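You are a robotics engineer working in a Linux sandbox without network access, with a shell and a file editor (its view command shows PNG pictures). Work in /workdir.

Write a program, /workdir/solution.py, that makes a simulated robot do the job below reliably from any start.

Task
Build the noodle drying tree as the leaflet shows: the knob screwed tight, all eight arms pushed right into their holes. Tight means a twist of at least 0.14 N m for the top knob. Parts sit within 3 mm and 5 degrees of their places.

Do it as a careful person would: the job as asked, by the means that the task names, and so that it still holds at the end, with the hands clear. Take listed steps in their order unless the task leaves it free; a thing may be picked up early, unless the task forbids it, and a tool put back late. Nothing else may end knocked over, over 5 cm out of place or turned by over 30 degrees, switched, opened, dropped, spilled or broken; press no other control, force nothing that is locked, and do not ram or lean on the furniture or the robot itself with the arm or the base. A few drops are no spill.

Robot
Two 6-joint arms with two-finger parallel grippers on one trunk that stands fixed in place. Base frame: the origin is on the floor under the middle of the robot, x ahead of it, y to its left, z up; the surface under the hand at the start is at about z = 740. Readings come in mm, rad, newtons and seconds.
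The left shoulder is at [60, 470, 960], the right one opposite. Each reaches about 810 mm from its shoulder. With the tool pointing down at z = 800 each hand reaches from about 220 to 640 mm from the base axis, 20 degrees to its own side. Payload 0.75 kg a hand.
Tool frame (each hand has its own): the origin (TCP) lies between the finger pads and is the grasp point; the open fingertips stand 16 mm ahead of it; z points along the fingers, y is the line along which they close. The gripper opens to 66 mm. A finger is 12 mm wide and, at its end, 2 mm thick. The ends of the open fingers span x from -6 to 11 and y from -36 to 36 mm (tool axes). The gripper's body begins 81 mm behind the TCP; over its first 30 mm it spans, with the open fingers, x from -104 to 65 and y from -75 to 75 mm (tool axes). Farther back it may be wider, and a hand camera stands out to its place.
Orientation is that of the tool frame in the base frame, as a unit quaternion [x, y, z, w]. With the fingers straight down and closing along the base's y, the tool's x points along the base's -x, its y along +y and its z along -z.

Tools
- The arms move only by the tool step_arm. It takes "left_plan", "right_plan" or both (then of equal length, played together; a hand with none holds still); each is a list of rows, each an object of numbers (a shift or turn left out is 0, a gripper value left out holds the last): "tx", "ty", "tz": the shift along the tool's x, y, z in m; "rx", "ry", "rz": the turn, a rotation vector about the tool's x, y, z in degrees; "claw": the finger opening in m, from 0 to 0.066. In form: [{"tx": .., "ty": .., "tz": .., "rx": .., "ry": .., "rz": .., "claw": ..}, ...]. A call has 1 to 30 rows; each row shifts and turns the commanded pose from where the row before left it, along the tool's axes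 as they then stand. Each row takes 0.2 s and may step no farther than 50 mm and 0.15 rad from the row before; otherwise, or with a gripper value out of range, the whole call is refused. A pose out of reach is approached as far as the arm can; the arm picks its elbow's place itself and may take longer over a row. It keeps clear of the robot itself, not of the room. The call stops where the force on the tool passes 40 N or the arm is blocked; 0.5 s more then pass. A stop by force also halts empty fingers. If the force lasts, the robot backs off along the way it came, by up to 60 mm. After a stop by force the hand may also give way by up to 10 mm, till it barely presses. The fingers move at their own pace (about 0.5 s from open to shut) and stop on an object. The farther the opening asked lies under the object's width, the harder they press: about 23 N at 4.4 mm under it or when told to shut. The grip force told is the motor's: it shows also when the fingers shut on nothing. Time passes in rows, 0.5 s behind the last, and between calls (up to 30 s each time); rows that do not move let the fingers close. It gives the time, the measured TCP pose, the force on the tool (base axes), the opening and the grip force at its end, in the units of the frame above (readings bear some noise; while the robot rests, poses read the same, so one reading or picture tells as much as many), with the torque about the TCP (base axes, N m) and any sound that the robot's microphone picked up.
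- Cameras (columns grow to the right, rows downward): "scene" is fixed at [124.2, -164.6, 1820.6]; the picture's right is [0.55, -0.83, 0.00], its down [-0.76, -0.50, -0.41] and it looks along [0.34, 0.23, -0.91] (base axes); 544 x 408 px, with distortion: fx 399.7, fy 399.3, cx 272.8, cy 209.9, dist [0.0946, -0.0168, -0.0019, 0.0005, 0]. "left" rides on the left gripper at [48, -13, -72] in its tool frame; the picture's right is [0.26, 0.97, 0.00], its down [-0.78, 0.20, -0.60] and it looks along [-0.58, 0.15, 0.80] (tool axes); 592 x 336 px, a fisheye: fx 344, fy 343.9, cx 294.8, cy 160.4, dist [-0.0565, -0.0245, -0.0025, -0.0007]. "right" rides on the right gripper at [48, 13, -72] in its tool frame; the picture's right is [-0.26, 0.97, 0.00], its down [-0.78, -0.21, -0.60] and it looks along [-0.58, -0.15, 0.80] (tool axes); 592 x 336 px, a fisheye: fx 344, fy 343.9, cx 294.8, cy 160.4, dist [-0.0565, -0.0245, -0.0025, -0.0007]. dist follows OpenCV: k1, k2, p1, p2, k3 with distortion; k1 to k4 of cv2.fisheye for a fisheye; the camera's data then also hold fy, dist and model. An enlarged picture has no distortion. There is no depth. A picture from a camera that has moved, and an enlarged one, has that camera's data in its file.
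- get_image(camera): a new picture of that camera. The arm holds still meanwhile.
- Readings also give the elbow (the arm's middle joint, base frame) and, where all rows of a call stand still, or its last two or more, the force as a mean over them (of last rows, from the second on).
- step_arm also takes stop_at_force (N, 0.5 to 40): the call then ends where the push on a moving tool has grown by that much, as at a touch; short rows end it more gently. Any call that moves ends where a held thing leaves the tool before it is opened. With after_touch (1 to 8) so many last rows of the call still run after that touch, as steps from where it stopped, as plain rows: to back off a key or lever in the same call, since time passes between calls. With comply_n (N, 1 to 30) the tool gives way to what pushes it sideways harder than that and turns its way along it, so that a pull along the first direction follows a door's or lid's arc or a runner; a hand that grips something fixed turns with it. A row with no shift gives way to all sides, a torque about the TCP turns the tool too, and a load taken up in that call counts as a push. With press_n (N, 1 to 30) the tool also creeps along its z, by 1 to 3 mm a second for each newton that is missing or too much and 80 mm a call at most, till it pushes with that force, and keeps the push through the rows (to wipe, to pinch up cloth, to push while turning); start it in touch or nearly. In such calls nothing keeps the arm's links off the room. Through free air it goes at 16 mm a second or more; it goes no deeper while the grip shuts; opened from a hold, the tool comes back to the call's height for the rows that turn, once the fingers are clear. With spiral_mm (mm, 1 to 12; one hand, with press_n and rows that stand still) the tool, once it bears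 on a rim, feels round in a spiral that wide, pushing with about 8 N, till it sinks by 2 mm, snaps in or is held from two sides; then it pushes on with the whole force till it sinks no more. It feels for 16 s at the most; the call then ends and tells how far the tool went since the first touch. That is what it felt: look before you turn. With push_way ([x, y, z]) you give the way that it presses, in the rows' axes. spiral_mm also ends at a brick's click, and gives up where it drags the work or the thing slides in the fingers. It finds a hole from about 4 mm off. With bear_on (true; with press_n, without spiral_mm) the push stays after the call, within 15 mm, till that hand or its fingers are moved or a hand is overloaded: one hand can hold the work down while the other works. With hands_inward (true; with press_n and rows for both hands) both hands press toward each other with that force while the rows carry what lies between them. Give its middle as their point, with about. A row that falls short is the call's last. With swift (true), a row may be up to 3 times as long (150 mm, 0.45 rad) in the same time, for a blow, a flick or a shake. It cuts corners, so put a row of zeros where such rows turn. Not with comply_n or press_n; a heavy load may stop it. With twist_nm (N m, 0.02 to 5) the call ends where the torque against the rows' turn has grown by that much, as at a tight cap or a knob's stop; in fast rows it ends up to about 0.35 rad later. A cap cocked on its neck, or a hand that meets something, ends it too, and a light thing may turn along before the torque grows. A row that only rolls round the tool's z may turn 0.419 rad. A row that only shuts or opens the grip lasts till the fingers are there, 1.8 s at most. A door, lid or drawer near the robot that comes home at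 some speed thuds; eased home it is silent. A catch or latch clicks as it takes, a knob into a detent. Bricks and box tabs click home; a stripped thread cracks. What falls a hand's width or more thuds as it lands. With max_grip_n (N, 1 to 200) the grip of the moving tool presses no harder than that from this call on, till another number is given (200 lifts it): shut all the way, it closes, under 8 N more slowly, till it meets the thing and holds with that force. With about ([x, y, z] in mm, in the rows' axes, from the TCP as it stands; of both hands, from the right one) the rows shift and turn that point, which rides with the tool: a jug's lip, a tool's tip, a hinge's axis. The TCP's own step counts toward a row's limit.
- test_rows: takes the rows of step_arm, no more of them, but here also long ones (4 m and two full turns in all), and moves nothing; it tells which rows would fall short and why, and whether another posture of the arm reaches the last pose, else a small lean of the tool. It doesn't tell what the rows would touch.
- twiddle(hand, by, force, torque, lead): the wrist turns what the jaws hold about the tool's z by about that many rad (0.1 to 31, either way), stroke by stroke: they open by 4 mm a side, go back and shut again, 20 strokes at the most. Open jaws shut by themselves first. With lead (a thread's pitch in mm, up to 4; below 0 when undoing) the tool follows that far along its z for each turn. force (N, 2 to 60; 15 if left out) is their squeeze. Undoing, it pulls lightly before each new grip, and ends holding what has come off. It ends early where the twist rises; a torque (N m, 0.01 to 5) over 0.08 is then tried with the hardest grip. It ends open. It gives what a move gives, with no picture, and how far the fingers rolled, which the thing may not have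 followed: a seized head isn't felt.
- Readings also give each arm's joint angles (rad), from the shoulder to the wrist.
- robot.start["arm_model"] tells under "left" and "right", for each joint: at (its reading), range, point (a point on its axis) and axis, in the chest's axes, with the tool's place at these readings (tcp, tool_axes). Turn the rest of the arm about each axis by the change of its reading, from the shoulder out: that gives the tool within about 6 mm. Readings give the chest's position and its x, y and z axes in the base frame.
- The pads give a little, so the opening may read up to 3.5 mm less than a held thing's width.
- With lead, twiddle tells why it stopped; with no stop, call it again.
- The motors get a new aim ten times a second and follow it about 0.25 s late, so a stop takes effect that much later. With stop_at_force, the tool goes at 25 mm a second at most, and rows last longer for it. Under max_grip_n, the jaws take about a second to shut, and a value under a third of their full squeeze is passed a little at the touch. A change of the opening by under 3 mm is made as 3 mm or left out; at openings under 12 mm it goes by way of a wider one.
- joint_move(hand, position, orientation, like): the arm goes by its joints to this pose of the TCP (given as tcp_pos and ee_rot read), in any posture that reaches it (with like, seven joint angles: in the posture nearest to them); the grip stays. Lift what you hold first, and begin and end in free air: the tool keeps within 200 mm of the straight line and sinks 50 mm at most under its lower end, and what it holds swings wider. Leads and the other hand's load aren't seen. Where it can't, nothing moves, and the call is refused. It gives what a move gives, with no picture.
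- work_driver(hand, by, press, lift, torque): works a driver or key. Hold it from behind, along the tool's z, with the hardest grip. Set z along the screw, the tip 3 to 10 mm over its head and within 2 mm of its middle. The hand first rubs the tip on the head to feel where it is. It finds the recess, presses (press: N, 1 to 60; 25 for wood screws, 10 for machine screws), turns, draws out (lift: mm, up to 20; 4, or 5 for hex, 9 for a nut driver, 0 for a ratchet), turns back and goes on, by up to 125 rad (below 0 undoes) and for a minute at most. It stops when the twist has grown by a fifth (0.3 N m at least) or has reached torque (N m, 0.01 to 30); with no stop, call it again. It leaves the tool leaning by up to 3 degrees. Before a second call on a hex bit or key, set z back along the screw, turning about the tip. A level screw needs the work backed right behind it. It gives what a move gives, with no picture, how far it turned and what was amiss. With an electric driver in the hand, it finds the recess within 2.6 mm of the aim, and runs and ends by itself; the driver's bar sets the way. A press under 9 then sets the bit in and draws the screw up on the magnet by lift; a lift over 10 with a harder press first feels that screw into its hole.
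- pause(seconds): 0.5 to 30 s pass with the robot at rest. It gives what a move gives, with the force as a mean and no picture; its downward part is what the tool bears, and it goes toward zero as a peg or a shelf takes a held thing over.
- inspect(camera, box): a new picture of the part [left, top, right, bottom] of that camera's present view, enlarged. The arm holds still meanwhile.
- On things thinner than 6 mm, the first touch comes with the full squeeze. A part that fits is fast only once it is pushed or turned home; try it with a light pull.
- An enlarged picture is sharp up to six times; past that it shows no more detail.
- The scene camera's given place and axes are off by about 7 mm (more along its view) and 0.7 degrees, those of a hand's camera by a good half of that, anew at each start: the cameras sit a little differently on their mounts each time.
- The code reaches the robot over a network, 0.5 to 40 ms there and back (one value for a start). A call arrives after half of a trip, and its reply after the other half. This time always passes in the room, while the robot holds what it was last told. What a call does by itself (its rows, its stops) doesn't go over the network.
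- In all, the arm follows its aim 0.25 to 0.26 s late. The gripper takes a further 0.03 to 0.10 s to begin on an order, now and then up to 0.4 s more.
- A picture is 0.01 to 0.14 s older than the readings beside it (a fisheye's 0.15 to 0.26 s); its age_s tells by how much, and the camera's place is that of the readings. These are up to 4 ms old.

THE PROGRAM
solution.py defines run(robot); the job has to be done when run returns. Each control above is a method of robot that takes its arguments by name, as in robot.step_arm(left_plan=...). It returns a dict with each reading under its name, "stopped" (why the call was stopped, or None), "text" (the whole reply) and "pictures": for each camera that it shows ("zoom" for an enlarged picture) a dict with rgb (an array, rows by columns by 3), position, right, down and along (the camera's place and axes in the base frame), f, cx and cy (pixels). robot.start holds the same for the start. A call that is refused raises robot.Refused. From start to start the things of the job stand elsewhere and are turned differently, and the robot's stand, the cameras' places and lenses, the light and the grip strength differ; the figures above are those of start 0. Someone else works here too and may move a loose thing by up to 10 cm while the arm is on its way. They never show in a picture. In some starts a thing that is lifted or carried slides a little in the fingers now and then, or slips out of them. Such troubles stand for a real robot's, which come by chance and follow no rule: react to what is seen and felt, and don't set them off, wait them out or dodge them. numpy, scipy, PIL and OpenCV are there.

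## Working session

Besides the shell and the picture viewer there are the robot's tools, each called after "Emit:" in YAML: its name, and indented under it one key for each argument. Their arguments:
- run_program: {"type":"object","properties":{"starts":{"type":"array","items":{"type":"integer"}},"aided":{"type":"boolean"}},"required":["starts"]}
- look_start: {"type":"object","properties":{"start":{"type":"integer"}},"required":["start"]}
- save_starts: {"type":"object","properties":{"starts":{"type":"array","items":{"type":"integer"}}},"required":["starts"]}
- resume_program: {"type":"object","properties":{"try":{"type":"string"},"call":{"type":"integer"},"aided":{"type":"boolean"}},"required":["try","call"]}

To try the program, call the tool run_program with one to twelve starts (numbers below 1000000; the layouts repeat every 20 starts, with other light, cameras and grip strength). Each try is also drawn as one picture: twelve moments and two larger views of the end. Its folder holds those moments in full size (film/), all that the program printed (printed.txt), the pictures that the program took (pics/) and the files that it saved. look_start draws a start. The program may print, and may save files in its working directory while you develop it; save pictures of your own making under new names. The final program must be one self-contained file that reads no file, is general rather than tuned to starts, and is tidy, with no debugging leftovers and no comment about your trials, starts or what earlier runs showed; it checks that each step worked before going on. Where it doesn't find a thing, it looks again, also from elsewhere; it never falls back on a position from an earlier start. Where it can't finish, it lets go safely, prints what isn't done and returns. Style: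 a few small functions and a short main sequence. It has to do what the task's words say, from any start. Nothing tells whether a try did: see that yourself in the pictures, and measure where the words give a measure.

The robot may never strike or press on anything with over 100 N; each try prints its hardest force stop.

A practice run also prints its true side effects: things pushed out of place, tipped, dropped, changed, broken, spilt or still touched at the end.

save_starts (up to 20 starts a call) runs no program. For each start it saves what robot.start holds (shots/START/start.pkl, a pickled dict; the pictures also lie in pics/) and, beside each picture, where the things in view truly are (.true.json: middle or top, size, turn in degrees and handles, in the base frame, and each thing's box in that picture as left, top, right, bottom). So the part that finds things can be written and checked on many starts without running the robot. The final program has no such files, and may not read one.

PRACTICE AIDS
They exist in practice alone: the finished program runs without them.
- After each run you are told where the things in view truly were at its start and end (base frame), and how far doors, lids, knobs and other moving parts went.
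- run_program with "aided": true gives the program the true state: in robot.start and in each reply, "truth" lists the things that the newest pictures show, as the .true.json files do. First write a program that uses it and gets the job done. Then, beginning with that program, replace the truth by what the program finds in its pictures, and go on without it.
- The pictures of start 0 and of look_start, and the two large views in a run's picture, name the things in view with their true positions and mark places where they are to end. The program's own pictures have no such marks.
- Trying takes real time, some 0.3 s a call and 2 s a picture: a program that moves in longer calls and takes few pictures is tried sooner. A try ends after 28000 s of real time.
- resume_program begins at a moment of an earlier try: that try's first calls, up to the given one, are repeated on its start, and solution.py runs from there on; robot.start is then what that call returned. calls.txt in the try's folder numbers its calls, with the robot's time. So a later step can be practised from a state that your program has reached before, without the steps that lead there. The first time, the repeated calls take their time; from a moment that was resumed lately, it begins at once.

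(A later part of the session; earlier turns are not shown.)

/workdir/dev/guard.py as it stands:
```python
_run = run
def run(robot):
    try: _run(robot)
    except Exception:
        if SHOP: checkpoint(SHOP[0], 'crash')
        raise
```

```bash
cd /workdir; cat src/55_search.py src/57_survey.py
```

```text
# ---------------------------------------------------------------- looking for things

FLIP = pose(R=turn([np.pi, 0, 0]))
LYING = turn([0, np.pi / 2, 0])
KIT = {'post': 1, 'red hub': 1, 'dark hub': 1, 'long sleeve': 1, 'washer': 1, 'short sleeve': 1, 'knob': 1, 'dowel': 8}
SLABS = 'parts board', 'dowel board', 'base'
REDNESS = {'red hub': (0.55, 2), 'dark hub': (0.1, 0.55), 'knob': (0.15, 0.6), 'washer': (-0.1, 0.5)}


def spot_slab(views, kind, low, high, yaws):
    """The pose of a board or the base, found by its being bluer or redder than the table on all four sides."""
    width, depth, height = np.ptp(SHAPES[kind].solids[0].corners, axis=0)
    plan = Plan(views, low, high, TABLE + height, 6)
    tint = plan.tint(RED, GREEN) if kind == 'base' else plan.tint(BLUE, RED)
    edges, options = plan.rises(tint.clip(np.median(tint[plan.cover > 0.05]))), []
    sides = [Shape([line]).outline(UP, 6) for line in frame(width, depth, 0).lines]
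    for R in map(yawed, yaws):
        scores = np.prod([plan.scores(edges, points @ R.T, ways @ R.T).clip(0) + 0.05 for points, ways in sides], 0)
        options.append((scores.max(), R, plan.points.reshape(-1, 3)[scores.argmax()]))
    _, R, (x, y, _) = max(options, key=lambda option: option[0])
    return pose([x, y, TABLE + half_length(kind)], R)


def ways_to_rest(kind):
    """A part's axes at rest, the height of what it rests on, and the yaws in degrees that differ from above."""
    if kind in ('post', 'dowel'):
        return [(LYING, height, range(0, 180, 3)) for height in (4, 18)]
    return [(np.eye(3), 4, range(0, 90, 15) if 'hub' in kind else [0])] + [(LYING, 4, range(0, 180, 12))] * (kind != 'washer')


def from_above(shape, R):
    eye = 400 * R[2]
    points, ways = shape.outline(eye, 3)
    seen = ~np.any([solid.hides(eye, points) for solid in shape.solids], 0)
    return points[seen] @ R.T, ways[seen] @ R.T


def guesses(shop, views, kind, centre, radius):
    """Poses at which a part's outline shows all round from above, and its colour too."""
    known = [(t.shape, t.T) for t in shop.things if 'board' not in t.kind]
    for R, height, yaws in ways_to_rest(kind):
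        points, ways = from_above(SHAPES[kind], R)
        z, rim = TABLE + height - (SHAPES[kind].corners @ R[2]).min(), radius + norm(points).max()
        plan = Plan(views, centre - rim, centre + rim, z + np.median(points[:, 2]), 2.5, known)
        (least, most), redness = REDNESS.get(kind, (0.0, 0.6)), cv2.blur(plan.tint(RED, GREEN), (5, 5))
        possible = (redness > least) & (redness < most) & (shop.room_at(plan.points, []) > 0)
        for point in shop.ruled_out.get(kind, []):
            possible &= level_span(plan.points, point) > 15
        sides = [np.cos(bearing((points / np.ptp(points, axis=0).clip(1)).T) - k * np.pi / 2) > 0.7 for k in range(4)]
        scores = possible * np.array([np.prod([plan.scores(plan.edges, points[s] @ Y.T, ways[s] @ Y.T) for s in sides], 0)
                                      for Y in map(yawed, np.radians(yaws))])
        for _ in range(3):
            k, row, column = np.unravel_index(scores.argmax(), scores.shape)
            if scores.max() > 0.1 ** 4:
                yield pose([*plan.points[row, column, :2], z], yawed(yaws[k] * DEG) @ R)
            scores[:, norm(plan.points - plan.points[row, column]) < 25] = 0


def best_views(views, point):
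    def merit(view):
        pixel = view.pixels_of(point)
        return (view.shows(pixel, 20) and view.clear[int(pixel[1]), int(pixel[0])]) / norm(point - view.T[:3, 3])
    return [view for view in sorted(views, key=merit, reverse=True)[:6] if merit(view)]


def agreement(shop, views, thing, play, reach=6.0):
    """Fit one thing to the views. Enlarged ones show more than their cameras' places are known to, so these may sway."""
    views = [copy(view) for view in views]
    return shop.refine(views, {thing: play}, [view for view in views if view.model is None and len(views) > 1], reach)[thing]


def likeliest(shop, views, part, poses, play):
    """Fit a part from the one of these poses that the views bear out best. Returns how well they do."""
    options = []
    for part.T in poses:
        options.append((agreement(shop, views, part, play), part.T))
    share, part.T = max(options, key=lambda option: option[0])
    return share


def best_fit(shop, views, kind, poses, least):
    """A part at the one of these poses that the views bear out best, or None."""
    options = [(least, None)]
    for T in poses:
        part, near = Thing(kind, T, sure=False), best_views(views, T[:3, 3])
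        if len(near) > 1:
            options.append((agreement(shop, near, part, spread(4, [6, 6, 15])), part))
    return max(options, key=lambda option: option[0])[1]


def spot(shop, views, kind, poses, least):
    """Add the part that is at one of these poses, if any is. The knob's and the post's ends take a second look."""
    part = best_fit(shop, views, kind, poses, least)
    if part and kind == 'knob':
        axes = [np.eye(3), FLIP[:3, :3]] + [yawed(k * np.pi / 5) @ LYING for k in range(10)]
        part = best_fit(shop, views, kind, [pose(part.at, R) for R in axes], 0)
    if part and kind == 'post':
        part = best_fit(shop, views, kind, [backed(part.T, s) @ end for s in range(-48, 49, 8) for end in (np.eye(4), FLIP)], 0)
    if part:
        part.level_out(np.pi if kind == 'knob' else 4 * DEG)
        shop.things.append(part)
    return part


def confirm(shop, views, thing, least=0.33, reach=6.0):
    """Refine the pose of a thing that lies still, if the views show it there."""
    T = thing.T
    if agreement(shop, views, thing, spread([4, 4, 0.8], [0.7, 0.7, 5]), reach) < least:
        thing.T = T
        return False
    thing.level_out(np.pi if thing.kind == 'knob' else 4 * DEG)
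    return True


def sweep(shop, centre):
    """Views of the table all round a point."""
    arm, views = shop.nearest_first(centre)[0], []
    shop.park(shop.partner(arm))
    for shift in (-130, -130), (100, -130), (200, 0), (100, 130), (-130, 130), (-50, 0):
        with suppress(Trouble):
            shop.watch(arm, np.r_[centre[:2] + shift, TABLE], 0, 65, 380, shop.things)
            views.append(shop.look(arm))
    return views


def follow_up(shop, views, slab):
    """Find a board or the base again after it has been moved. Returns whether the views show it."""
    T = slab.T
    slab.T = spot_slab(views, slab.kind, slab.at - 260, slab.at + 260, bearing(T[:3, 0]) + np.arange(-44, 45, 2) * DEG)
    found = confirm(shop, views, slab)
    slab.T = slab.T if found else T
    return found


def take_stock(shop, views, centre):
    """Check the loose things that the views show, then look in them for the parts that are missing.

    A part that shows neither at its old place nor elsewhere is left to a closer look.
    """
    doubted = []
    for thing in shop.loose():
        near = best_views(views, thing.at)
        if len(near) < 2 or confirm(shop, near, thing):
            continue
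        if thing.kind in SLABS:
            follow_up(shop, views, thing)
        else:
            shop.things.remove(thing)
            doubted.append(thing)
    for kind, count in KIT.items():
        for _ in range(count - len(shop.all(kind))):
            spot(shop, views, kind, guesses(shop, views, kind, centre, 270), 0.35)
    for part in doubted:
        if len(shop.all(part.kind)) < KIT[part.kind] and all(norm(part.at - other.at) > 15 for other in shop.things):
            shop.things.append(part)


def locate_base(shop):
    """Look at the base, and search for it if it is not there."""
    base = shop['base']
    arm = min(shop.nearest_first(base.at), key=lambda arm: shop.load(arm) is not None)
    shop.park(shop.partner(arm))
    shop.watch(arm, base.at, 0, 55, 330, shop.things)
    if not confirm(shop, [shop.look(arm, base.corners)], base, 0.5, 10) and not follow_up(shop, sweep(shop, base.at), base):
        raise Trouble('the base is not seen')


def locate(shop, part):
    """Look closely at a loose part, from three sides if need be. Returns the part as it lies there, or None."""
    arm, views = shop.nearest_first(part.at)[0], []
    shop.park(shop.partner(arm))
    for azimuth, dip in (0, 60), (45, 45), (-45, 45):
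        with suppress(Trouble):
            shop.watch(arm, part.at, azimuth, dip, 190 + part.shape.solids[0].radius, [part], views)
            views.append(shop.look(arm, np.vstack([part.corners, around(part.at, 55)])))
            if part.sure and confirm(shop, views, part, 0.4):
                return part
    if len(views) < 2 and part.sure:
        raise Trouble(f'no good look at the {part.kind}')
    shop.things.remove(part)
    seen = spot(shop, views, part.kind, [part.T, *guesses(shop, views, part.kind, part.at, 30)], 0.3)
    if seen:
        seen.sure = True
    elif part.sure:
        shop.last_seen = [part.at]
    else:
        shop.ruled_out.setdefault(part.kind, []).append(part.at)
    return seen


def find(shop, kind):
    """A loose part of that kind: one that is known, else one near the last place, else one anywhere on the table."""
    def known():
        parts = sorted((part for part in shop.loose() if part.kind == kind), key=lambda part: (not part.sure, -part.at[1]))
        return locate(shop, parts[0]) if parts else None

    if part := known():
        return part
    near = shop.table_edge + 150
    for centre in shop.last_seen + [(near, 0), (near, 320), (near, -320), (near + 220, 320), (near + 180, 0)]:
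        centre = np.r_[centre[:2], TABLE]
        views = sweep(shop, centre)
        for _ in range(2):
            take_stock(shop, views, centre)
            if part := known():
                return part
    raise Hopeless(f'found no {kind} on the table')


# ---------------------------------------------------------------- the survey

# The left arm's views for the calibration; the right arm's are their mirror images. Per view: the point
# looked at, the azimuth from the shoulder's bearing, the dip, the distance and the roll (mm and degrees).
SCAN = ((450, 150, 40, 70, 450, 0), (450, 300, 20, 80, 350, 0), (600, 300, 20, 60, 400, 0), (450, 300, -20, 40, 450, -90),
        (500, 0, 0, 40, 450, -90), (500, 0, 40, 40, 450, -90), (450, 150, 40, 40, 400, 45), (450, 150, -40, 105, 300, 90))
# Rounds of the calibration, from coarse to fine: how far the pictures are shrunk, and the reaches in pixels.
ROUNDS = [[(12, (6, 5, 4, 3)), (8, (5, 4, 3))], [(8, (6, 4, 3)), (5, (5, 4))], [(3, (6, 4, 3)), (2, (4, 3)), (1, (4, 3, 2))]]
ROBOT_PLATE = box((-200, 205), (-650, 650), (740, 835))
LEAFLET = Shape(solids=[Solid([(x, y, z) for x, z in ((0, 740), (155, 1010), (400, 740), (400, 1010)) for y in (-620, 0)])])


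def scan(shop, arm):
    shop.park(shop.partner(arm))
    for x, y, aside, dip, distance, roll in SCAN:
        point = np.array([x, arm.sign * y, TABLE])
        heading = bearing(point - arm.shoulder) + arm.sign * aside * DEG
        shop.travel(arm, arm.viewing(point, heading, dip * DEG, distance, arm.sign * roll * DEG))
        yield shop.look(arm)


def calibrate(shop, views, things, stages):
    """Fit the joints' offsets, the mounts of shoulders and cameras, and the things' places to the views.

    Returns the share of the outlines that found an edge.
    """
    arms, stood = (shop.left, shop.right), [thing.T for thing in things]
    spreads = np.r_[np.tile(np.r_[np.full(6, 2 * DEG), spread(4, 0.3), spread(1.5, 0.25)], 2), np.tile([50, 50, 0.3], len(things))]
    x = np.zeros(len(spreads))
    x[:36] = np.ravel([np.r_[a.offset, gap_to(a.told_camera, a.camera), gap_to(pose(a.shoulder), a.mount)] for a in arms])

    def model(x):
        for arm, (offset, camera, mount) in zip(arms, x[:36].reshape(2, 3, 6)):
            arm.offset, arm.camera, arm.mount = offset, nudged(arm.told_camera, camera), nudged(pose(arm.shoulder), mount)
        poses, seen = [slid(T, dx) for T, dx in zip(stood, x[36:].reshape(-1, 3))], []
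        for view in views:
            tool = inv(view.arm.camera)
            room = tool @ inv(view.arm.forward(view.angles + view.arm.offset))
            seen += [room @ T for T in poses] + [tool @ pose([0, side * view.gap / 2, 0]) for side in FINGER_EDGES]
        return seen

    shapes = [thing.shape for thing in things] + list(FINGER_EDGES.values())
    for factor, reaches in stages:
        coarse = [view.shrunk(factor) for view in views]
        x, found, count = fit([(view, shape) for view in coarse for shape in shapes], model, spreads, reaches, x)
        model(x)
        views = [placed(view) for view in views]
    for thing, T, dx in zip(things, stood, x[36:].reshape(-1, 3)):
        thing.T = slid(T, dx)
    return np.average(found, weights=count + 1e-6)


def table_edge(views, base):
    plan = Plan(views, (130, -400), (base.at[0] - 110, 400), TABLE, 4)
    return plan.points[0, np.argmax(plan.edges[0].mean(0) * plan.rises(plan.tint(RED, GREEN))[0].mean(0)), 0]


def survey(shop):
    """Calibrate the arms on the boards and the base, then find the parts."""
    shop.things = []
    shop.keep_out = [(box((150, 1100), (-600, 750), (740, 870)) + box((600, 1100), (-600, 750), (870, 1020)), np.eye(4))]
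    left, right = list(scan(shop, shop.left)), list(scan(shop, shop.right))
    slant, square = np.arange(-30, 31, 3) * DEG, np.arange(0, 90, 3) * DEG
    for stages in ROUNDS:
        shop.things = [Thing(kind, spot_slab(views, kind, (200, y0), (800, y1), yaws)) for kind, views, y0, y1, yaws in (
            ('parts board', left, -50, 650, slant), ('dowel board', right, -600, 100, slant), ('base', left + right, -300, 300, square))]
        found = calibrate(shop, left + right, shop.things, stages)
    if found < 0.5:
        raise Trouble('the calibration does not fit the pictures')
    shop.table_edge, rack = table_edge(left + right, shop['base']), shop['dowel board'].T
    shop.keep_out = [(ROBOT_PLATE, np.eye(4)), (LEAFLET, pose([rack[0, 3] + 120, 0, 0]))]
    shop.things += [Thing('dowel', rack @ pose([0, y, 18.5], LYING)) for y in np.arange(-122.5, 123, 35)]
    shop.things += [Thing('post', shop['parts board'].T @ pose([3, 115, 21], LYING))]
    centre = shop['parts board'].at + [45, 0, 0]
    take_stock(shop, left + right + sweep(shop, centre), centre)
    return True
```

```bash
cd /workdir; cat src/60_handle.py
```

```text
# ---------------------------------------------------------------- taking and carrying

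# Per part, in the order of preference: the hand's leans from the part's axis in degrees (below zero with the
# camera toward the part's top), the heights on that axis to grip at, and how far toward the fingertips it lies.
GRIPS = {
    'post': ((68, 76, 84), (-46, -30, -10, 20, 42, 82), (0, 8, 12)),
    'long sleeve': ((55, 65, 75), (20, 32), (0, 6)),
    'dark hub': ((42, 48, 30), (5, 7, 9), (2, 6)),
    'short sleeve': ((45, 55, 65), (4, 10), (0, 6)),
    'red hub': ((25, 35, 15, 45), (4, 6, 8), (2, 6)),
    'washer': ((20, 30, 10, 38), (1.5, 3, 4, 5), (11.5,)),
    'knob': ((0,), (2, 5), (8,)),
    'dowel': ((-60, 60, -75, 75, 90, -90), (20, 0, 35, 50), (7, 11, 13.5)),
}
PASSING_GRIPS = dict(GRIPS, knob=((48, 35, 60, 135), (0, 2), (8, 11)), dowel=((55, -55, 62, -62, 70, -70, 85, -85), (28, 20), (7, 11, 13.5)))
DRAGGING_GRIPS = (68, 62, 76), (-46, -38), (0, 8)
WIDTHS = {'post': 14, 'long sleeve': 32, 'short sleeve': 32, 'dark hub': 60, 'red hub': 60, 'washer': 40, 'knob': 30, 'dowel': 9}
RETREAT = dict.fromkeys(WIDTHS, 45) | {'knob': 24}


class Seat:
    """A part's place on its anchor, or in the room. It may go there turned by any multiple of pitch degrees.

    It comes along -z: it is measured at the height hover, and enters its seat at the height entry.
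    """

    def __init__(self, kind, anchor, place, entry, hover, pitch, lying=False):
        self.kind, self.anchor, self.place, self.lying = kind, anchor, place, lying
        self.entry, self.hover, self.pitch = entry, hover, pitch
        turns = [yawed(angle * DEG) for angle in range(0, 360, pitch)]
        self.spins = [a @ LYING @ b for a in turns for b in turns] if lying else turns
        self.spin, self.fastened = self.spins[0], kind != 'knob'

    @property
    def T(self):
        return self.anchor.T @ self.place if self.anchor else self.place

    def above(self, height):
        return self.T @ pose([0, 0, height], self.spin)

    def tool(self, part, height):
        return self.above(height) @ inv(part.place)

    def close_in(self, part, height, tries):
        """Settle a held part at that height, with its leading end in line."""
        part.carrier.settle(self.tool(part, height), tries, backed(part.place, half_length(part.kind)), 0.4)

    def height(self, part):
        return (inv(self.T) @ part.T)[2, 3]

    def engages(self, part):
        """Whether the part is in line with the seat, and no higher than where it hovers."""
        offset = inv(self.T) @ part.T
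        return norm(offset[:2, 3]) < 12 and -8 < offset[2, 3] < self.hover + 8 and offset[2, 2] > 0.95

    def take_spin_of(self, part):
        self.spin = max(self.spins, key=lambda spin: np.sum(self.T[:3, :3] @ spin * part.T[:3, :3]))

    def postures(self, arm, grip):
        """The costs, spins and hovering postures with which a part in that grip can be seated, best first."""
        options, spin = [], self.spin
        for self.spin in self.spins:
            high = arm.solve(self.above(self.hover + 4) @ grip)
            low = None if high is None else arm.solve(self.above(0) @ grip)
            if low is not None:
                upward = max((self.above(0) @ grip)[2, 2] + 0.3, 0)
                options.append((strain(high) + strain(low) + 2 * np.abs(high - low).max() + 3 * upward, self.spin, high))
        self.spin = spin
        return sorted(options, key=lambda option: option[0])

    def choose(self, room, grip):
        """Settle on the best spin for which the hand's way is free; returns the hovering posture or None."""
        for _, self.spin, q in self.postures(room.arm, grip)[:16]:
            down = room.arm.straight(q, self.above(0) @ grip, 25)
            back = down and room.arm.straight(down[-1], backed(self.above(0) @ grip, RETREAT[self.kind]), 25)
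            if back and all(room.clearance(p, WIDTHS[self.kind] + 12) > 1 for p in [q] + down + back):
                return q
        return None


def run_up(part):
    """From how far the hand comes up to a part. There is little reach to spare over the stud."""
    return 27 if part.kind == 'knob' and part.entered else 55


def plan_grasp(shop, arm, part, seat, grips):
    """The best free grasp that also reaches the seat: the tool's pose in the part's frame, and the opening."""
    options, seating = [], {}
    for (i, lean), (j, height), (k, depth) in itertools.product(*map(enumerate, grips)):
        for azimuth in range(0, 360, 90 if part.kind == 'post' else 15):
            grip = pose([0, 0, height], pointing(azimuth * DEG, lean * DEG)) @ pose([-4.5 * (lean != 0), 0, -depth])
            key = i, j, k, azimuth % seat.pitch
            for side in (np.eye(4), FLIP)[:1 if part.kind in ('post', 'knob') or seat.engages(part) else 2]:
                T = part.T @ side @ grip
                q = arm.solve(T) if T[2, 2] < -0.15 else None
                if q is not None:
                    if key not in seating:
                        seating[key] = min([option[0] for option in seat.postures(arm, grip)] + [np.inf])
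                    options.append((strain(q) + seating[key] / 2 + 0.2 * (i + j + k) + 3 * abs(T[2, 1]), key, grip, side, q))
    room, later = (Room(shop, arm, [part], alone) for alone in (part.carrier is not shop.partner(arm), True))
    if isinstance(part.carrier, Arm):
        room.make_way(-RETREAT[part.kind] * part.carrier.T[:3, 2])
    blocked, routes = set(), 5
    for cost, key, grip, side, q in sorted(options, key=lambda option: option[0])[:400]:
        for opening in np.minimum(WIDTHS[part.kind] + np.array([16, 9]), OPEN):
            if cost < np.inf and routes and key not in blocked and room.clearance(q, opening) > 1.5:
                path = arm.straight(q, backed(part.T @ side @ grip, run_up(part)), 14)
                if not path or any(room.clearance(p, opening) < 3 for p in path):
                    continue
                if seat.choose(later, grip) is None:
                    blocked.add(key)
                elif room.route(path[-1], opening):
                    part.T = part.T @ side
                    return grip, opening
                else:
                    routes -= 1
                break
    return None


def holds(arm, part):
    return abs(arm.gap + 1.5 - WIDTHS[part.kind]) < 3.5


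def take(shop, arm, part, grip, opening):
    """Close the hand on a part, after a last look from just before it."""
    arm.set_gap(opening)
    shop.travel(arm, arm.solve(backed(part.T @ grip, run_up(part)), arm.solve(part.T @ grip)))
    planned = part.at
    if not confirm(shop, [shop.look(arm, np.vstack([part.corners, around(part.at, 40)]))], part, 0.3, 8):
        raise Trouble(f'the {part.kind} is no longer where it was')
    if norm(part.at - planned) > 7:
        raise Trouble(f'the {part.kind} has moved')
    T = part.T @ grip
    arm.glide(backed(T, 26))
    arm.settle(backed(T, 26), 3, along=0.4)
    arm.glide(backed(T, 3), 6)
    arm.settle(T)
    arm.set_gap(0)
    if not holds(arm, part):
        let_go(arm, part)
        raise Trouble(f'the fingers did not close on the {part.kind}')
    part.ride_on(arm)
    part.place[1, 3] = 0


def let_go(arm, part):
    arm.relax()
    arm.set_gap(WIDTHS[part.kind] + 12)
    arm.glide(backed(arm.T, RETREAT[part.kind]), 8)


def carry(shop, arm, part, seat):
    """Bring a held part to hover over its seat. Returns whether the arm reaches it."""
    q = seat.choose(Room(shop, arm, alone=True), inv(part.place))
    if q is not None:
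        shop.park(shop.partner(arm))
        shop.travel(arm, q)
        arm.glide(seat.tool(part, seat.hover), 2)
    return q is not None


def places_to_put_down(shop, arm, kind, taker, avoid=()):
    """Seats on the bare table within the arm's reach, the handiest for the taker first."""
    points = np.array([(x, y, TABLE) for x in range(260, 700, 30) for y in range(-500, 560, 30)])
    standing = [thing for thing in shop.things if not isinstance(thing.carrier, Arm)]
    room = shop.room_at(points, [*standing, *avoid]) - SHAPES[kind].solids[0].radius
    cost = np.maximum(level_span(points, taker.shoulder), 480) - 2 * np.minimum(room, 30)
    best = [points[k] for k in np.argsort(cost) if room[k] > 12 and level_span(points[k], arm.shoulder) < 680][:24:2]
    upright = [Seat(kind, None, pose(point + half_length(kind) * UP), 0, 25, 15) for point in best]
    lying = [Seat(kind, None, pose(point + WIDTHS[kind] / 2 * UP), 0, 25, 45, lying=True) for point in best]
    return lying if kind in ('post', 'dowel') else upright + lying * (kind == 'knob')


def meeting_places(shop, giver):
    """Seats in the air over the tree, where a dowel lies across between the arms."""
    return [Seat('dowel', None, pose([shop['post'].at[0] + x, 0, z], turn([side * giver.sign * np.pi / 2, 0, 0])), 0, 0, 15)
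            for side in (-1, 1) for x, z in ((110, 1030), (40, 1060), (-30, 1080))]


def stopovers(shop, arm, seat):
    """Where an arm can leave a part that it cannot bring to its seat, so that it can be taken on from there."""
    if seat.kind == 'dowel':
        yield from meeting_places(shop, arm)
        return
    if seat.kind == 'knob':
        yield seat
    taker = shop.nearest_first(seat.T[:3, 3])[0]
    for place in places_to_put_down(shop, arm, seat.kind, taker):
        if place.lying or plan_grasp(shop, taker, Thing(seat.kind, place.T), seat, GRIPS[seat.kind]):
            yield place


def pick(shop, part, ways, lift=50):
    """Take a part in the first of the ways (arm, seat, grips) that is open. Returns the arm."""
    for arm, seat, grips in ways:
        if grasp := plan_grasp(shop, arm, part, seat, grips):
            shop.park(shop.partner(arm))
            take(shop, arm, part, *grasp)
            if lift:
                arm.glide(lifted(arm.T, lift))
            return arm
    raise Trouble(f'no hand can take the {part.kind}')


def fetch(shop, part, seat):
    """Take a part so that it can go to its seat, or else so that it can be passed on."""
    arms = shop.nearest_first(part.at)
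    direct = ((arm, seat, GRIPS[part.kind]) for arm in arms)
    passing = ((arm, stop, PASSING_GRIPS[part.kind]) for arm in arms for stop in stopovers(shop, arm, seat))
    if seat.engages(part):
        pick(shop, part, direct, lift=0)
    else:
        pick(shop, part, itertools.chain(direct, passing))


def put_down(shop, arm, part, seats):
    for seat in seats:
        if carry(shop, arm, part, seat):
            arm.glide(seat.tool(part, 6), 4)
            for height in 2, -1.5:
                arm.settle(seat.tool(part, height), 1)
            part.ride_on(None)
            part.sure = False
            return let_go(arm, part)
    raise Trouble(f'no place to put the {part.kind} down')


def set_aside(shop, part, avoid=()):
    """Put a part down on the bare table, clear of the things to avoid."""
    def places(arm):
        return places_to_put_down(shop, arm, part.kind, arm, avoid)

    if not isinstance(part.carrier, Arm):
        pick(shop, part, ((arm, place, PASSING_GRIPS[part.kind]) for arm in shop.nearest_first(part.at) for place in places(arm)))
    put_down(shop, part.carrier, part, places(part.carrier))


def hand_over(shop, giver, part, seat):
    taker = shop.partner(giver)
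    for meeting in meeting_places(shop, giver):
        if carry(shop, giver, part, meeting) and (grasp := plan_grasp(shop, taker, part, seat, GRIPS[part.kind])):
            giver.relax()
            take(shop, taker, part, *grasp)
            return let_go(giver, part)
    raise Trouble(f'the {part.kind} cannot change hands')
```

```bash
cd /workdir; cat src/70_build.py; cat dev/z1.py; cat dev/r1.py
```

```text
# ---------------------------------------------------------------- seating a part

# For each part of the stack: the heights on the post of its middle and of where it enters, and its pitch.
STACK = {'long sleeve': (-40.5, 98.5, 15), 'dark hub': (21.5, 98.5, 90), 'short sleeve': (53.5, 98.5, 15),
         'red hub': (85.5, 98.5, 90), 'washer': (103.0, 114.5, 15), 'knob': (121.5, 114.5, 15)}
STUD_TOP, HOLE_DEPTH, THREAD_PITCH, STROKE, TIGHT, KNOB_GRIP = 114.5, 18.0, 1.0, 2.6, 0.25, 8.0
# How far each part can shift and turn on what carries it, from the base outward.
PLAY = {'post': spread(0, [0, 0, 2]), 'long sleeve': spread([0.7, 0.7, 0], 0), 'dark hub': spread(0, [0, 0, 1]),
        'short sleeve': spread([0.7, 0.7, 0], 0), 'red hub': spread(0, [0, 0, 1]), 'washer': spread([0.3, 0.3, 0], 0),
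        'knob': spread(0, 0), 'dowel': spread(0, 0)}


def post_seat(shop):
    return Seat('post', shop['base'], pose([0, 0, half_length('post') - 8]), 24, 32, 90)


def stack_seat(shop, kind):
    middle, entry, pitch = STACK[kind]
    foot = middle - half_length(kind)
    return Seat(kind, shop['post'], pose([0, 0, middle]), entry - foot, STUD_TOP + 6 - foot, pitch)


def dowel_seats(shop, hub):
    """A hub's four seats, the far ones first."""
    holes = [hole_pose(FIRST_HOLE[hub] + k * np.pi / 2) for k in range(4)]
    seats = [Seat('dowel', shop[hub], backed(hole, HOLE_DEPTH - half_length('dowel')), HOLE_DEPTH, HOLE_DEPTH + 18, 15) for hole in holes]
    return sorted(seats, key=lambda seat: -seat.T[0, 3])


def measure(shop, views, part, play, sway, shaky=()):
    """Fit a part and the tree to the views. Their spreads, play and sway, are widened if nothing fits."""
    base, stood = shop['base'], {thing: thing.place for thing in shop.things}
    riders = {thing: PLAY[kind] for kind in PLAY for thing in shop.all(kind) if thing.rides_on(base)}
    for scale in (1, 3):
        found = shop.refine(views, {base: sway * scale, **riders, part: play * scale}, shaky, 6 * scale)
        if found.pop(part) > 0.3 and max(found.values()) > 0.3:
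            return
        for thing, place in stood.items():
            thing.place = place
    raise Trouble(f'the {part.kind} or the tree is not seen where it should be')


def outlook(part):
    """A part's leading end, and the points to have in view while it goes in."""
    end = part.at - half_length(part.kind) * part.axis
    return end, np.vstack([around(end, 50), part.corners[norm(part.corners - end) < 160]])


def sight(shop, arm, part):
    """Measure a held part against the tree, with the other hand's camera from two sides. Returns its last view."""
    observer, (end, points), views = shop.partner(arm), outlook(part), []
    arm.relax()
    for azimuth, dip, distance in ((25, 50, 240), (-25, 15, 240)) if part.kind == 'dowel' else ((45, 20, 200), (-25, 20, 200)):
        shop.watch(observer, end, azimuth, dip, distance, [part, *shop.all('post'), shop['base']], views)
        views.append(shop.look(observer, points))
    measure(shop, views + [shop.look(arm)], part, spread(3, 0 if part.kind == 'knob' else 3), spread([3, 3, 2], [0, 0, 1]), views)
    return views[-1]


def height_seen(shop, part, seat, view):
    """A held part's height over its seat. The tree yields to a dowel, so that takes a look from where the view was taken."""
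    if part.kind == 'dowel':
        again = shop.look(view.arm, outlook(part)[1])
        again.T = view.T @ inv(view.told) @ again.told
        measure(shop, [again], part, spread(1, 1), spread([2, 2, 0.5], 0))
    return seat.height(part)


def wiggle(arm, part, seat, height):
    """Push on toward that height in small circles."""
    T = seat.tool(part, height)
    path = [arm.solve(pose(seat.T[:3, :3] @ yawed(a) @ [1.5, 0, 0]) @ T, arm.q) for a in np.arange(13)]
    arm.follow([q for q in path if q is not None] + [arm.solve(T, arm.q)])


def enter(shop, arm, part, seat, view):
    """Start a held part into its seat. The knob catches on the stud by a light push."""
    seat.close_in(part, seat.hover, 2)
    arm.glide(seat.tool(part, seat.entry + 6), 3)
    seat.close_in(part, seat.entry + 3.5, 8)
    seat.close_in(part, seat.entry - 3.5, 1)
    if part.kind != 'knob':
        arm.glide(seat.tool(part, seat.entry - 9), 1.5)
        if height_seen(shop, part, seat, view) > seat.entry - 5:
            wiggle(arm, part, seat, seat.entry - 10)
            if height_seen(shop, part, seat, view) > seat.entry - 5:
                arm.glide(seat.tool(part, seat.hover), 4)
                raise Trouble(f'the {part.kind} did not go in')
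    part.entered = True


def push_in(shop, arm, dowel, seat, view):
    """Push a dowel on, harder each time, till it is seen to be at the bottom of its hole."""
    for beyond in 2.5, 6, 12:
        arm.glide(seat.tool(dowel, -beyond), 2)
        if height_seen(shop, dowel, seat, view) < 1:
            break


def lower(arm, part, seat):
    for height in [*np.arange(seat.height(part) - 30, 8, -30), -2.5]:
        arm.glide(seat.tool(part, height), 5)


def regrip(shop, arm, knob):
    """Roll back with open fingers and take the knob again where it is seen: the post is loose, and leans."""
    knob.ride_on(None)
    arm.set_gap(WIDTHS['knob'] + 16)
    arm.roll(STROKE)
    if not confirm(shop, [shop.look(arm)], knob, 0.25, 8):
        raise Trouble('the knob is not seen between the fingers')
    arm.settle(pose(knob.at + KNOB_GRIP * UP, arm.T[:3, :3]))
    arm.relax()
    arm.set_gap(0)
    knob.ride_on(arm)
    if not holds(arm, knob):
        raise Trouble('the knob is no longer between the fingers')


def tighten(arm, knob):
    """Turn on in small steps. Returns whether the twist got high enough."""
    for _ in range(12):
        if arm.roll(arm.command[5] - 0.04) or not holds(arm, knob):
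            break
        if abs(arm.call('pause', seconds=0.5)[f'{arm.side}_moment'][2]) > TIGHT:
            return True
    return False


def screw_down(shop, arm, knob):
    """Turn the knob stroke by stroke till it resists, then tighten it."""
    for _ in range(14):
        arm.relax()
        start = arm.q[5]
        resists = arm.roll(-STROKE, 0.25, twist_nm=0.08)
        knob.T = lifted(knob.T, -THREAD_PITCH * (start - arm.q[5]) / (2 * np.pi))
        if resists and holds(arm, knob) and tighten(arm, knob):
            arm.roll(arm.command[5] + 0.05, 0.03)
            return
        regrip(shop, arm, knob)
    knob.entered = False
    raise Trouble('the knob does not get tight')


def seat_part(shop, arm, part, seat):
    """Put a held part in its seat and let go, or else pass it on. A knob held aslant is only started on the stud."""
    if not seat.engages(part) and not carry(shop, arm, part, seat):
        return hand_over(shop, arm, part, seat) if part.kind == 'dowel' else put_down(shop, arm, part, stopovers(shop, arm, seat))
    seat.take_spin_of(part)
    view = sight(shop, arm, part)
    if not part.entered or seat.height(part) > seat.entry + 1:
        enter(shop, arm, part, seat, view)
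    if part.kind == 'dowel':
        push_in(shop, arm, part, seat, view)
    shop.park(view.arm)
    if part.kind == 'knob' and part.axis @ arm.T[:3, 2] < -0.95:
        screw_down(shop, arm, part)
        seat.fastened = True
    elif part.kind not in ('knob', 'dowel'):
        lower(arm, part, seat)
    part.ride_on(seat.anchor)
    let_go(arm, part)


def is_seated(shop, part, seat):
    """Look at a part that has been let go in its seat. It may have stayed where the hand left it, or slid on."""
    arm, base, upright = shop.nearest_first(part.at)[0], shop['base'], part.kind != 'dowel'
    part.ride_on(seat.anchor)
    base.T = lifted(base.T, TABLE + half_length('base') - base.at[2])
    poses = [seat.above(height) for height in np.arange(0, max(seat.height(part), 0) + 5, 5)]
    points = np.vstack([apply(T, part.shape.corners) for T in poses])
    shop.park(shop.partner(arm))
    shop.watch(arm, points.mean(0), 0, 20 if upright else 70, 200 + 0.6 * np.ptp(points @ part.axis), [part, seat.anchor, *shop.all('post')])
    view = shop.look(arm, np.vstack([points, around(apply(poses[0], -half_length(part.kind) * UP), 60)]))
    likeliest(shop, [view], part, poses, spread(2, [0.5, 0.5, 2]))
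    part.T = min(poses, key=lambda T: norm(T[:3, 3] - part.at))
    try:
        play = spread([0.4, 0.4, 3], [0, 0, 2]) if upright else spread([3, 3, 0.3], [0, 0, 1])
        measure(shop, [view], part, play, spread([2, 2, 0], [0, 0, 1]), [view])
    except Trouble:
        shop.lose(part)
        raise
    seated = seat.fastened and seat.height(part) < 2.0
    part.T = seat.above(0 if seated else seat.height(part))
    part.ride_on(seat.anchor if seated else None)
    return seated


def mount(shop, seat):
    """Take the next step toward having a part in the seat. Returns whether it is there."""
    part = next((t for t in shop.all(seat.kind) if isinstance(t.carrier, Arm) or seat.engages(t)), None)
    if part is None:
        fetch(shop, find(shop, seat.kind), seat)
    elif isinstance(part.carrier, Arm):
        seat_part(shop, part.carrier, part, seat)
    elif is_seated(shop, part, seat):
        return True
    else:
        fetch(shop, part, seat)
    return False


# ---------------------------------------------------------------- the job

def work_spot(shop):
    """Where the base should stand for a hand to reach down on the knob, and the parts that are in its way there."""
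    base, boards = shop['base'], [thing for thing in shop.things if 'board' in thing.kind]
    parts = [thing for thing in shop.things if thing.kind in STACK]
    shifts = np.array([(0, 0, 0)] + [(x, y, 0) for x in range(-280, 100, 10) for y in range(-280, 281, 10)])
    rim = apply(base.T, frame(150, 150, 0).outline(UP, 15)[0])
    left, right = (level_span(base.at + shifts, arm.shoulder) for arm in (shop.left, shop.right))
    reach, near = np.minimum(left, right + 10), base.at[0] + shifts[:, 0]
    overhang = (shop.table_edge + 8 - rim[:, 0].min() - shifts[:, 0]).clip(0)
    cost = reach.clip(490) + 3 * (reach - 525).clip(0) + 0.3 * np.maximum(left, right) + 2 * (left - 630).clip(0) + 1.5 * overhang
    cost += 3 * (max(335, shop.table_edge + 75) - near).clip(0) + 30 - shop.room_at(rim + shifts[:, None], parts, 99).min(1).clip(0, 30)
    free, best = shop.room_at(rim + shifts[:, None], boards, 45).min(1), (cost[0] - 20, shifts[0], [])
    for k in np.argsort(cost):
        way = rim + np.linspace(0, shifts[k], 15)[:, None]
        if cost[k] < best[0] and free[k] > 8 and shop.room_at(way, boards, 45).min() > min(free[0] - 1, 8):
            blocking = [part for part in parts if part.shape.distance(apply(inv(part.T), way[1:].reshape(-1, 3) * [1, 1, 0] + part.at * UP)) < 6]
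            best = min(best, (cost[k] + 50 * len(blocking), shifts[k], blocking), key=lambda option: option[0])
    return best[1:]


def move_tree(shop):
    """Take the next step toward having the base at the work spot. Returns whether it stands there."""
    locate_base(shop)
    shift, blocking = work_spot(shop)
    if part := shop.load(shop.left) or shop.load(shop.right) or (blocking and locate(shop, blocking[0])):
        set_aside(shop, part, [Thing('base', pose(share * shift) @ shop['base'].T) for share in (0.5, 1)])
    elif shift.any() and not blocking:
        drag(shop, shift)
    return not shift.any()


def drag(shop, shift):
    """Drag the base by the post. The arm gives under the load, so a second pull makes up for what is missing."""
    base, post, level = shop['base'], shop['post'], np.array([1, 1, 0, 0, 0, 0])
    place, seat = post.place, Seat('post', None, pose(shift) @ post.T, 0, 0, 360)
    try:
        arm = pick(shop, post, ((arm, seat, DRAGGING_GRIPS) for arm in shop.nearest_first(seat.T[:3, 3])), lift=0)
    finally:
        post.carrier, post.place = base, place
    start, goal = arm.T, pose(shift) @ arm.T
    try:
        arm.glide(goal, 6)
        arm.glide(nudged(goal, gap_to(arm.T, goal) * level), 3)
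    finally:
        base.T = nudged(base.T, gap_to(start, arm.T) * level)
        let_go(arm, post)


def recover(shop, seat=None):
    """After trouble: note what has left a hand, and see whether the base has moved."""
    for arm in shop.left, shop.right:
        part = shop.load(arm)
        if part and not holds(arm, part):
            if seat and seat.engages(part) and seat.height(part) < seat.entry:
                part.ride_on(seat.anchor)
                part.T = part.T if part.kind in ('knob', 'dowel') else seat.above(0)
            else:
                shop.lose(part)
            let_go(arm, part)
    if shop.all('base'):
        locate_base(shop)


def persist(shop, step, *seat, tries=16):
    """Repeat a step till it reports that it is done."""
    for _ in range(tries):
        try:
            if step(shop, *seat):
                return
        except Trouble as trouble:
            print(f'Trying again: {trouble}.')
            with suppress(Trouble):
                recover(shop, *seat)
    raise Hopeless('it did not work out in many tries')


def build(shop):
    """Build the tree in the leaflet's order, naming each step as it is done."""
    persist(shop, survey, tries=3)
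    persist(shop, mount, post_seat(shop))
    yield 'post'
    persist(shop, move_tree)
    for kind in STACK:
        persist(shop, mount, stack_seat(shop, kind))
        yield kind
    seats = [seat for hub in FIRST_HOLE for seat in dowel_seats(shop, hub)]
    for seat in seats:
        persist(shop, mount, seat)
        yield 'arm'
    for seat in seats:
        persist(shop, mount, seat)
    yield 'last check of the arms'


def clear_hands(shop):
    for arm in shop.left, shop.right:
        with suppress(Trouble):
            if part := shop.load(arm):
                set_aside(shop, part)
        with suppress(Trouble):
            shop.park(arm)


def run(robot):
    shop, to_do = Workshop(robot), ['post', *STACK, *['arm'] * 8, 'last check of the arms']
    try:
        for step in build(shop):
            to_do.remove(step)
    except Hopeless as reason:
        print(f'Stopped: {reason}. Not done: {", ".join(to_do)}.')
    clear_hands(shop)

# ======== logging of a whole run
def _now(shop): return f'[{shop.robot.n} t{shop.left.readings["time_s"]:.0f} c{time.process_time():.0f}]'
def _truth(shop, kinds, near=None):
    out = ''
    for t in shop.robot.last_truth or []:
        k = NAMES.get(t['name'], t['name'])
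        if k in kinds and (near is None or k != 'dowel' or norm(np.array(t['centre']) - near) < 30):
            out += f" | TRUE {k} {t['centre']} y{t['yaw']} t{t['tilt']} {t['foot_top_z']}"
    return out
def _wrap(name, before=None, after=None):
    f = globals()[name]
    def g(*a, **k):
        if before: before(*a, **k)
        r = f(*a, **k)
        if after: after(r, *a, **k)
        return r
    globals()[name] = g
_wrap('take', lambda shop, arm, part, grip, op: print(_now(shop), f'take {part.kind} {arm.side} lean {np.degrees(np.arccos(-grip[2,2])):.0f} h {grip[2,3]:.0f} open {op:.0f} at {part.at}'),
      lambda r, shop, arm, part, grip, op: print(f'     gap {arm.gap} miss {gs(gap_to(part.place, inv(grip)))}'))
_wrap('locate', None, lambda r, shop, part: print(_now(shop), 'locate', part.kind, ps(r.T) if r else None, _truth(shop, [part.kind], part.at)))
_wrap('locate_base', None, lambda r, shop: print(_now(shop), 'base', ps(shop['base'].T), _truth(shop, ['base'])))
_wrap('work_spot', None, lambda r, shop: print('     spot', r[0], [t.kind for t in r[1]]))
_wrap('sweep', lambda shop, c: print(_now(shop), 'sweep', c))
_wrap('put_down', lambda shop, arm, part, seats: print(_now(shop), 'put down', part.kind))
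_wrap('screw_down', None, lambda r, shop, arm, knob: print('     screwed', arm.reading('moment'), arm.T[:3, 3]))
_wrap('height_seen', None, lambda r, shop, part, seat, view: print(_now(shop), f'  height {r:.1f} off {(inv(seat.T) @ part.T)[:2, 3]} F {part.carrier.reading("ft_force")}', _truth(shop, [part.kind], part.at)))
_wrap('is_seated', None, lambda r, shop, part, seat: print(_now(shop), 'seated', part.kind, r, (inv(seat.T) @ part.T)[:3, 3], _truth(shop, [part.kind, 'post'], part.at)))
_wrap('recover', lambda shop, *a: print('     at', '>'.join(f.name for f in traceback.extract_tb(sys.exc_info()[2])[1:] if f.name != 'g')))
import sys
_refine = Workshop.refine
def refine(shop, views, loose, shaky=(), reach=6.0):
    before = {t: t.T for t in loose}
    r = _refine(shop, views, loose, shaky, reach)
    caller = [f.name for f in traceback.extract_stack() if f.name not in ('g', 'refine', 'agreement')]
    if caller[-1] == 'measure' or caller[-2] in ('take', 'locate', 'locate_base', 'regrip'):
        ts = list(loose); ts = [ts[0]] + ts[1:][-1:]
        print('       fit', caller[-2], ' | '.join(f'{t.kind} {r[t]:.2f} d {gs(gap_to(before[t], t.T))}' for t in ts))
        dbg(shop, views, list(loose), '_' + caller[-2])
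    return r
Workshop.refine = refine
_persist = persist
RESUME = None
def persist(shop, step, *seat, **k):
    shop.step_no = getattr(shop, 'step_no', 0) + 1
    if shop.step_no <= getattr(shop, 'skip', 0): return
    def counted(shop, *seat):
        shop.sub_no = getattr(shop, 'sub_no', 0) + 1
        shop.step_no -= 1; shop.n_calls = shop.robot.n; dump(shop, f'cp_c{shop.robot.n}.pkl'); shop.step_no += 1
        return step(shop, *seat)
    _persist(shop, counted, *seat, **k)
    if step is survey: print('survey', [(t.kind, t.at.round().tolist()) for t in shop.things if t.kind != 'dowel'], 'edge', shop.table_edge)
    checkpoint(shop, shop.step_no)
    if shop.step_no >= STOP_AFTER: raise Hopeless('enough')
STOP_AFTER = 99
_Workshop_init = Workshop.__init__
def _init(self, robot):
    if RESUME:
        old = resume(robot, *RESUME); self.__dict__ = old.__dict__; self.skip, self.step_no = old.step_no, 0
    else: _Workshop_init(self, Counted(robot))
    SHOP[:] = [self]
Workshop.__init__ = _init
_spot = spot
def spot(shop, views, kind, poses, least):
    if traceback.extract_stack()[-2].name == 'locate':
        poses = list(poses); dump((shop, views, kind, poses), f'loc_{shop.robot.n}.pkl')
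    return _spot(shop, views, kind, poses, least)
_follow = Arm.follow
def follow(arm, path, learn=0.0):
    q0 = arm.q
    try: _follow(arm, path, learn)
    finally:
        names = [f.name for f in traceback.extract_stack() if f.name not in ('g', 'follow')]
        g = gap_to(arm.forward(path[-1]), arm.T)
        with open('leads.pkl', 'ab') as f: pickle.dump(dict(n=arm.robot.n, side=arm.side, names=names[-3:], q0=q0 - arm.offset, path=np.array(path) - arm.offset, command=arm.command, q=arm.q - arm.offset, learn=learn, load=SHOP[0].load(arm) is not None), f)
        with open('moves.txt', 'a') as f:
            print(arm.robot.n, arm.side[0], '>'.join(names[-3:]), f'len {norm(gap_to(arm.forward(q0), arm.forward(path[-1]))[:3]):.1f} miss {g[:3].round(1)} {norm(g[3:]) / DEG:.1f} dq {((arm.q - path[-1]) / DEG).round(2)} F {arm.reading("ft_force")} gap {arm.gap}', file=f)
Arm.follow = follow
_set_gap = Arm.set_gap
def set_gap(arm, gap):
    T = arm.T; _set_gap(arm, gap)
    with open('moves.txt', 'a') as f: print(arm.robot.n, arm.side[0], f'set_gap {gap:.0f} -> {arm.gap} moved {gap_to(T, arm.T)[:3].round(1)} F {arm.reading("ft_force")}', file=f)
Arm.set_gap = set_gap
_roll = Arm.roll
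def roll(arm, to, step=0.4, **o):
    T = arm.T; r = _roll(arm, to, step, **o)
    with open('moves.txt', 'a') as f: print(arm.robot.n, arm.side[0], f'roll {to:.2f} -> {arm.q[5]:.2f} {r} moved {gap_to(T, arm.T)[:3].round(1)} F {arm.reading("ft_force")} M {arm.reading("moment")}', file=f)
    return r
Arm.roll = roll
_look = Workshop.look
def look(shop, arm, points=None):
    v = _look(shop, arm, points); os.makedirs('views', exist_ok=True)
    dump(dict(side=arm.side, angles=v.angles, gap=v.gap, beside=v.beside, position=list(v.picture['position']), f=v.picture['f'],
              things=[(t.kind, t.T) for t in shop.things]), f'views/{shop.robot.n:04d}.pkl')
    return v
Workshop.look = look
import builtins
def print(*a, file=None, **k):
    if file: return builtins.print(*a, file=file, **k)
    with open('log.txt', 'a') as f: builtins.print(*a, file=f, **k)
    if str(a[0]).startswith('Stopped'): builtins.print(*a)
# helpers for looking at a finished run
exec(open('/workdir/dev/lib.py').read())
from PIL import Image
def cp(run, name):
    shop = load(f'/workdir/runs/{run}/cp_{name}.pkl'); SHOP[:] = [shop]; return shop
def pictures(run):
    calls = [int(l.split()[0]) for l in open(f'/workdir/runs/{run}/calls.txt') if l.split()[-1] in ('inspect', 'get_image')]
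    files = sorted((f for f in glob.glob(f'/workdir/runs/{run}/pics/*.json') if 'true' not in f and not os.path.basename(f).startswith('000')), key=lambda f: int(os.path.basename(f).split('_')[0]))
    return dict(zip(calls[-len(files):], files))
def view(run, n, shop):
    f = pictures(run)[n]; pic = json.load(open(f)); pic['rgb'] = np.array(Image.open(f[:-4] + 'png').convert('RGB')); v = View(pic)
    meta = f'/workdir/runs/{run}/views/{n:04d}.pkl'
    if os.path.exists(meta):
        m = load(meta); v.arm = getattr(shop, m['side']); v.angles, v.gap, v.beside = m['angles'], m['gap'], m['beside']; v.then = m['things']
    else:
        L = []
        with open(f'/workdir/runs/{run}/leads.pkl', 'rb') as fh:
            try:
                while True: L.append(pickle.load(fh))
            except EOFError: pass
        last = [l for l in L if l['n'] < n][-1]; a = v.arm = getattr(shop, last['side'])
        v.angles = min(a.postures(a.mount @ pose(-a.shoulder) @ v.told @ inv(a.told_camera)), key=lambda q: norm(q - last['q'])); v.gap = 25; v.beside = []
    v.poses = {t: t.T @ inv(t.place) for t in shop.things}
    return placed(v)
def pmap(f, items):
    import multiprocessing as mp
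    cv2.setNumThreads(1)
    with mp.Pool(2) as p:
        for r in p.imap(f, items): print(r, flush=True)
def up(im, k=1): return cv2.resize(np.ascontiguousarray(im.transpose(1,0,2)[::-1,::-1]),None,fx=k,fy=k,interpolation=cv2.INTER_CUBIC)
def planim(P): return up((cv2.cvtColor(P.colours/LAB_WEIGHTS,cv2.COLOR_Lab2BGR)*255).astype(np.uint8))
def grey(m): return up(np.repeat(np.uint8(np.clip(m,0,1)*255)[...,None],3,2))
```

```bash
cd /workdir; ls runs/043_start0 | grep -v "^cp_\|^loc_" ; ls runs/043_start0/film; cat runs/043_start0/printed.txt | tail -20; ls start0/pics pics | head -40; cat dev/hooks.py; cat dev/build.sh
```

```text
calls.txt
dbg
film
film.png
leads.pkl
log.txt
moves.txt
pics
printed.txt
solution.py
views
00_0s.png
01_52s.png
02_145s.png
03_249s.png
04_482s.png
05_748s.png
06_1038s.png
07_1285s.png
08_1765s.png
09_2173s.png
10_2817s.png
11_3045s.png
Stopped: it did not work out in many tries. Not done: arm, last check of the arms.
pics:

start0/pics:
000_left.json
000_left.png
000_right.json
000_right.png
000_scene.json
000_scene.png

# ======== development hooks (never part of the final program)
import pickle, time, os, traceback
np.set_printoptions(precision=2, suppress=True, linewidth=170)
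NAMES = {'weighted tree base': 'base', 'square post': 'post', 'thick washer': 'washer', 'top knob': 'knob', 'dowel arm': 'dowel'}
class Counted:
    def __init__(self, robot, n=0):
        self._r, self.n, self.start, self.Refused, self.last_truth = robot, n, robot.start, robot.Refused, robot.start.get('truth')
    def __getattr__(self, name):
        f = getattr(self._r, name)
        def g(**kw):
            self.n += 1
            r = f(**kw)
            if r.get('truth'): self.last_truth = r['truth']
            return r
        return g
SHOP = []
View.__getstate__ = lambda v: {k: x for k, x in v.__dict__.items() if k not in ('lab', 'clear')}
class _P(pickle.Pickler):
    def persistent_id(self, o):
        if isinstance(o, Counted): return 'robot'
        if isinstance(o, type) and o.__name__ in globals() and globals()[o.__name__] is o and o.__name__ in ('Workshop','Arm','Thing','View','Lens','Shape','Solid','Job','Seat'): return 'cls:' + o.__name__
        for k, v in SHAPES.items():
            if o is v: return 'shape:' + k
        if o is FOREARM_SHAPE: return 'g:FOREARM_SHAPE'
        for k in (1,-1):
            if o is FINGERS[k]: return 'e:FINGERS[%d]'%k
        for k in PALM:
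            if o is PALM[k]: return 'e:PALM[%r]'%k
class _U(pickle.Unpickler):
    def persistent_load(self, pid):
        if pid == 'robot': return self.robot
        a, b = pid.split(':')
        return SHAPES[b] if a == 'shape' else eval(b) if a=='e' else globals()[b]
def dump(obj, name):
    with open(name, 'wb') as f: _P(f).dump(obj)
def load(name, robot=None):
    with open(name, 'rb') as f:
        u = _U(f); u.robot = robot; return u.load()
def checkpoint(shop, name):
    shop.n_calls = shop.robot.n
    dump(shop, f'cp_{name}.pkl'); print(f'CHECKPOINT {name} at call {shop.robot.n} t={shop.left.readings["time_s"]:.0f} cpu={time.process_time():.0f}')
def resume(robot, run, name):
    robot = Counted(robot); shop = load(f'/workdir/runs/{run}/cp_{name}.pkl', robot); robot.n = shop.n_calls; SHOP[:] = [shop]
    return shop
def true_things(truth):
    out = []
    for t in truth:
        n = NAMES.get(t['name'], t['name']); a = np.radians(t['yaw']); c = np.array(t['centre'], float)
        if n not in SHAPES: continue
        if n == 'dowel': c[2] = 762.5; out.append(Thing(n, pose(c, yawed(a) @ turn([0, np.pi / 2, 0]))))
        elif n == 'post':
            out.append(Thing(n, pose(c, yawed(a + np.pi / 2) @ turn([0, np.pi / 2, 0]))))
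            out.append(Thing('parts board', pose(c + yawed(a + np.pi / 2) @ [-3, -115, -21], yawed(a + np.pi / 2))))
        else:
            if n == 'washer': c[2] = t['foot_top_z'][0] + 4.5
            out.append(Thing(n, pose(c, yawed(a))))
    D = np.array([t.at for t in out if t.kind == 'dowel'])
    if len(D) > 1:
        d = D[D[:, 1].argmax()] - D[D[:, 1].argmin()]
        out.append(Thing('dowel board', pose([*D.mean(0)[:2], 744], yawed(bearing(d) - np.pi / 2))))
    return out
def show_truth(shop, *kinds, look=True):
    T = shop.robot.get_image(camera='scene').get('truth', []) if look else shop.robot.last_truth or []
    for t in T:
        if NAMES.get(t['name'], t['name']) in kinds: print('   TRUTH', t['name'], t['centre'], 'yaw', t['yaw'], 'tilt', t['tilt'], t['foot_top_z'])
def draw(view, things, scale=1, color=(0, 255, 0)):
    im = cv2.resize(view.picture['rgb'][:, :, ::-1].copy(), None, fx=scale, fy=scale, interpolation=cv2.INTER_CUBIC)
    items = [(t.shape, inv(view.T) @ t.T) if isinstance(t, Thing) else t for t in things]
    for s, M in items:
        for u in (view.outline(s, M, [i for i in items if i[0] is not s or i[1] is not M], 6.0 / scale)[1] + 0.5) * scale - 0.5:
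            cv2.circle(im, tuple((u * 16).round().astype(int)), 10, color, -1, cv2.LINE_AA, 4)
    return im
def dbg(shop, views, things, tag=''):
    os.makedirs('dbg', exist_ok=True)
    for k, v in enumerate(views): cv2.imwrite(f'dbg/{shop.robot.n:04d}_{k}{tag}.jpg', draw(v, things), [1, 90])
def ps(T): return f'{T[:3,3]} z{T[:3,2]} yaw {np.degrees(bearing(T[:3,0])):.1f}'
def gs(g): return f'{g[:3]} {np.degrees(g[3:])}'
#!/bin/bash
# no argument: the final program; else with hooks and an experiment file
cd /workdir
if [ -z "$1" ]; then cat src/*.py > solution.py; else cat src/*.py dev/hooks.py "$@" dev/guard.py > solution.py; fi
python3 -m py_compile solution.py && rm -rf __pycache__ && wc -l solution.py
```

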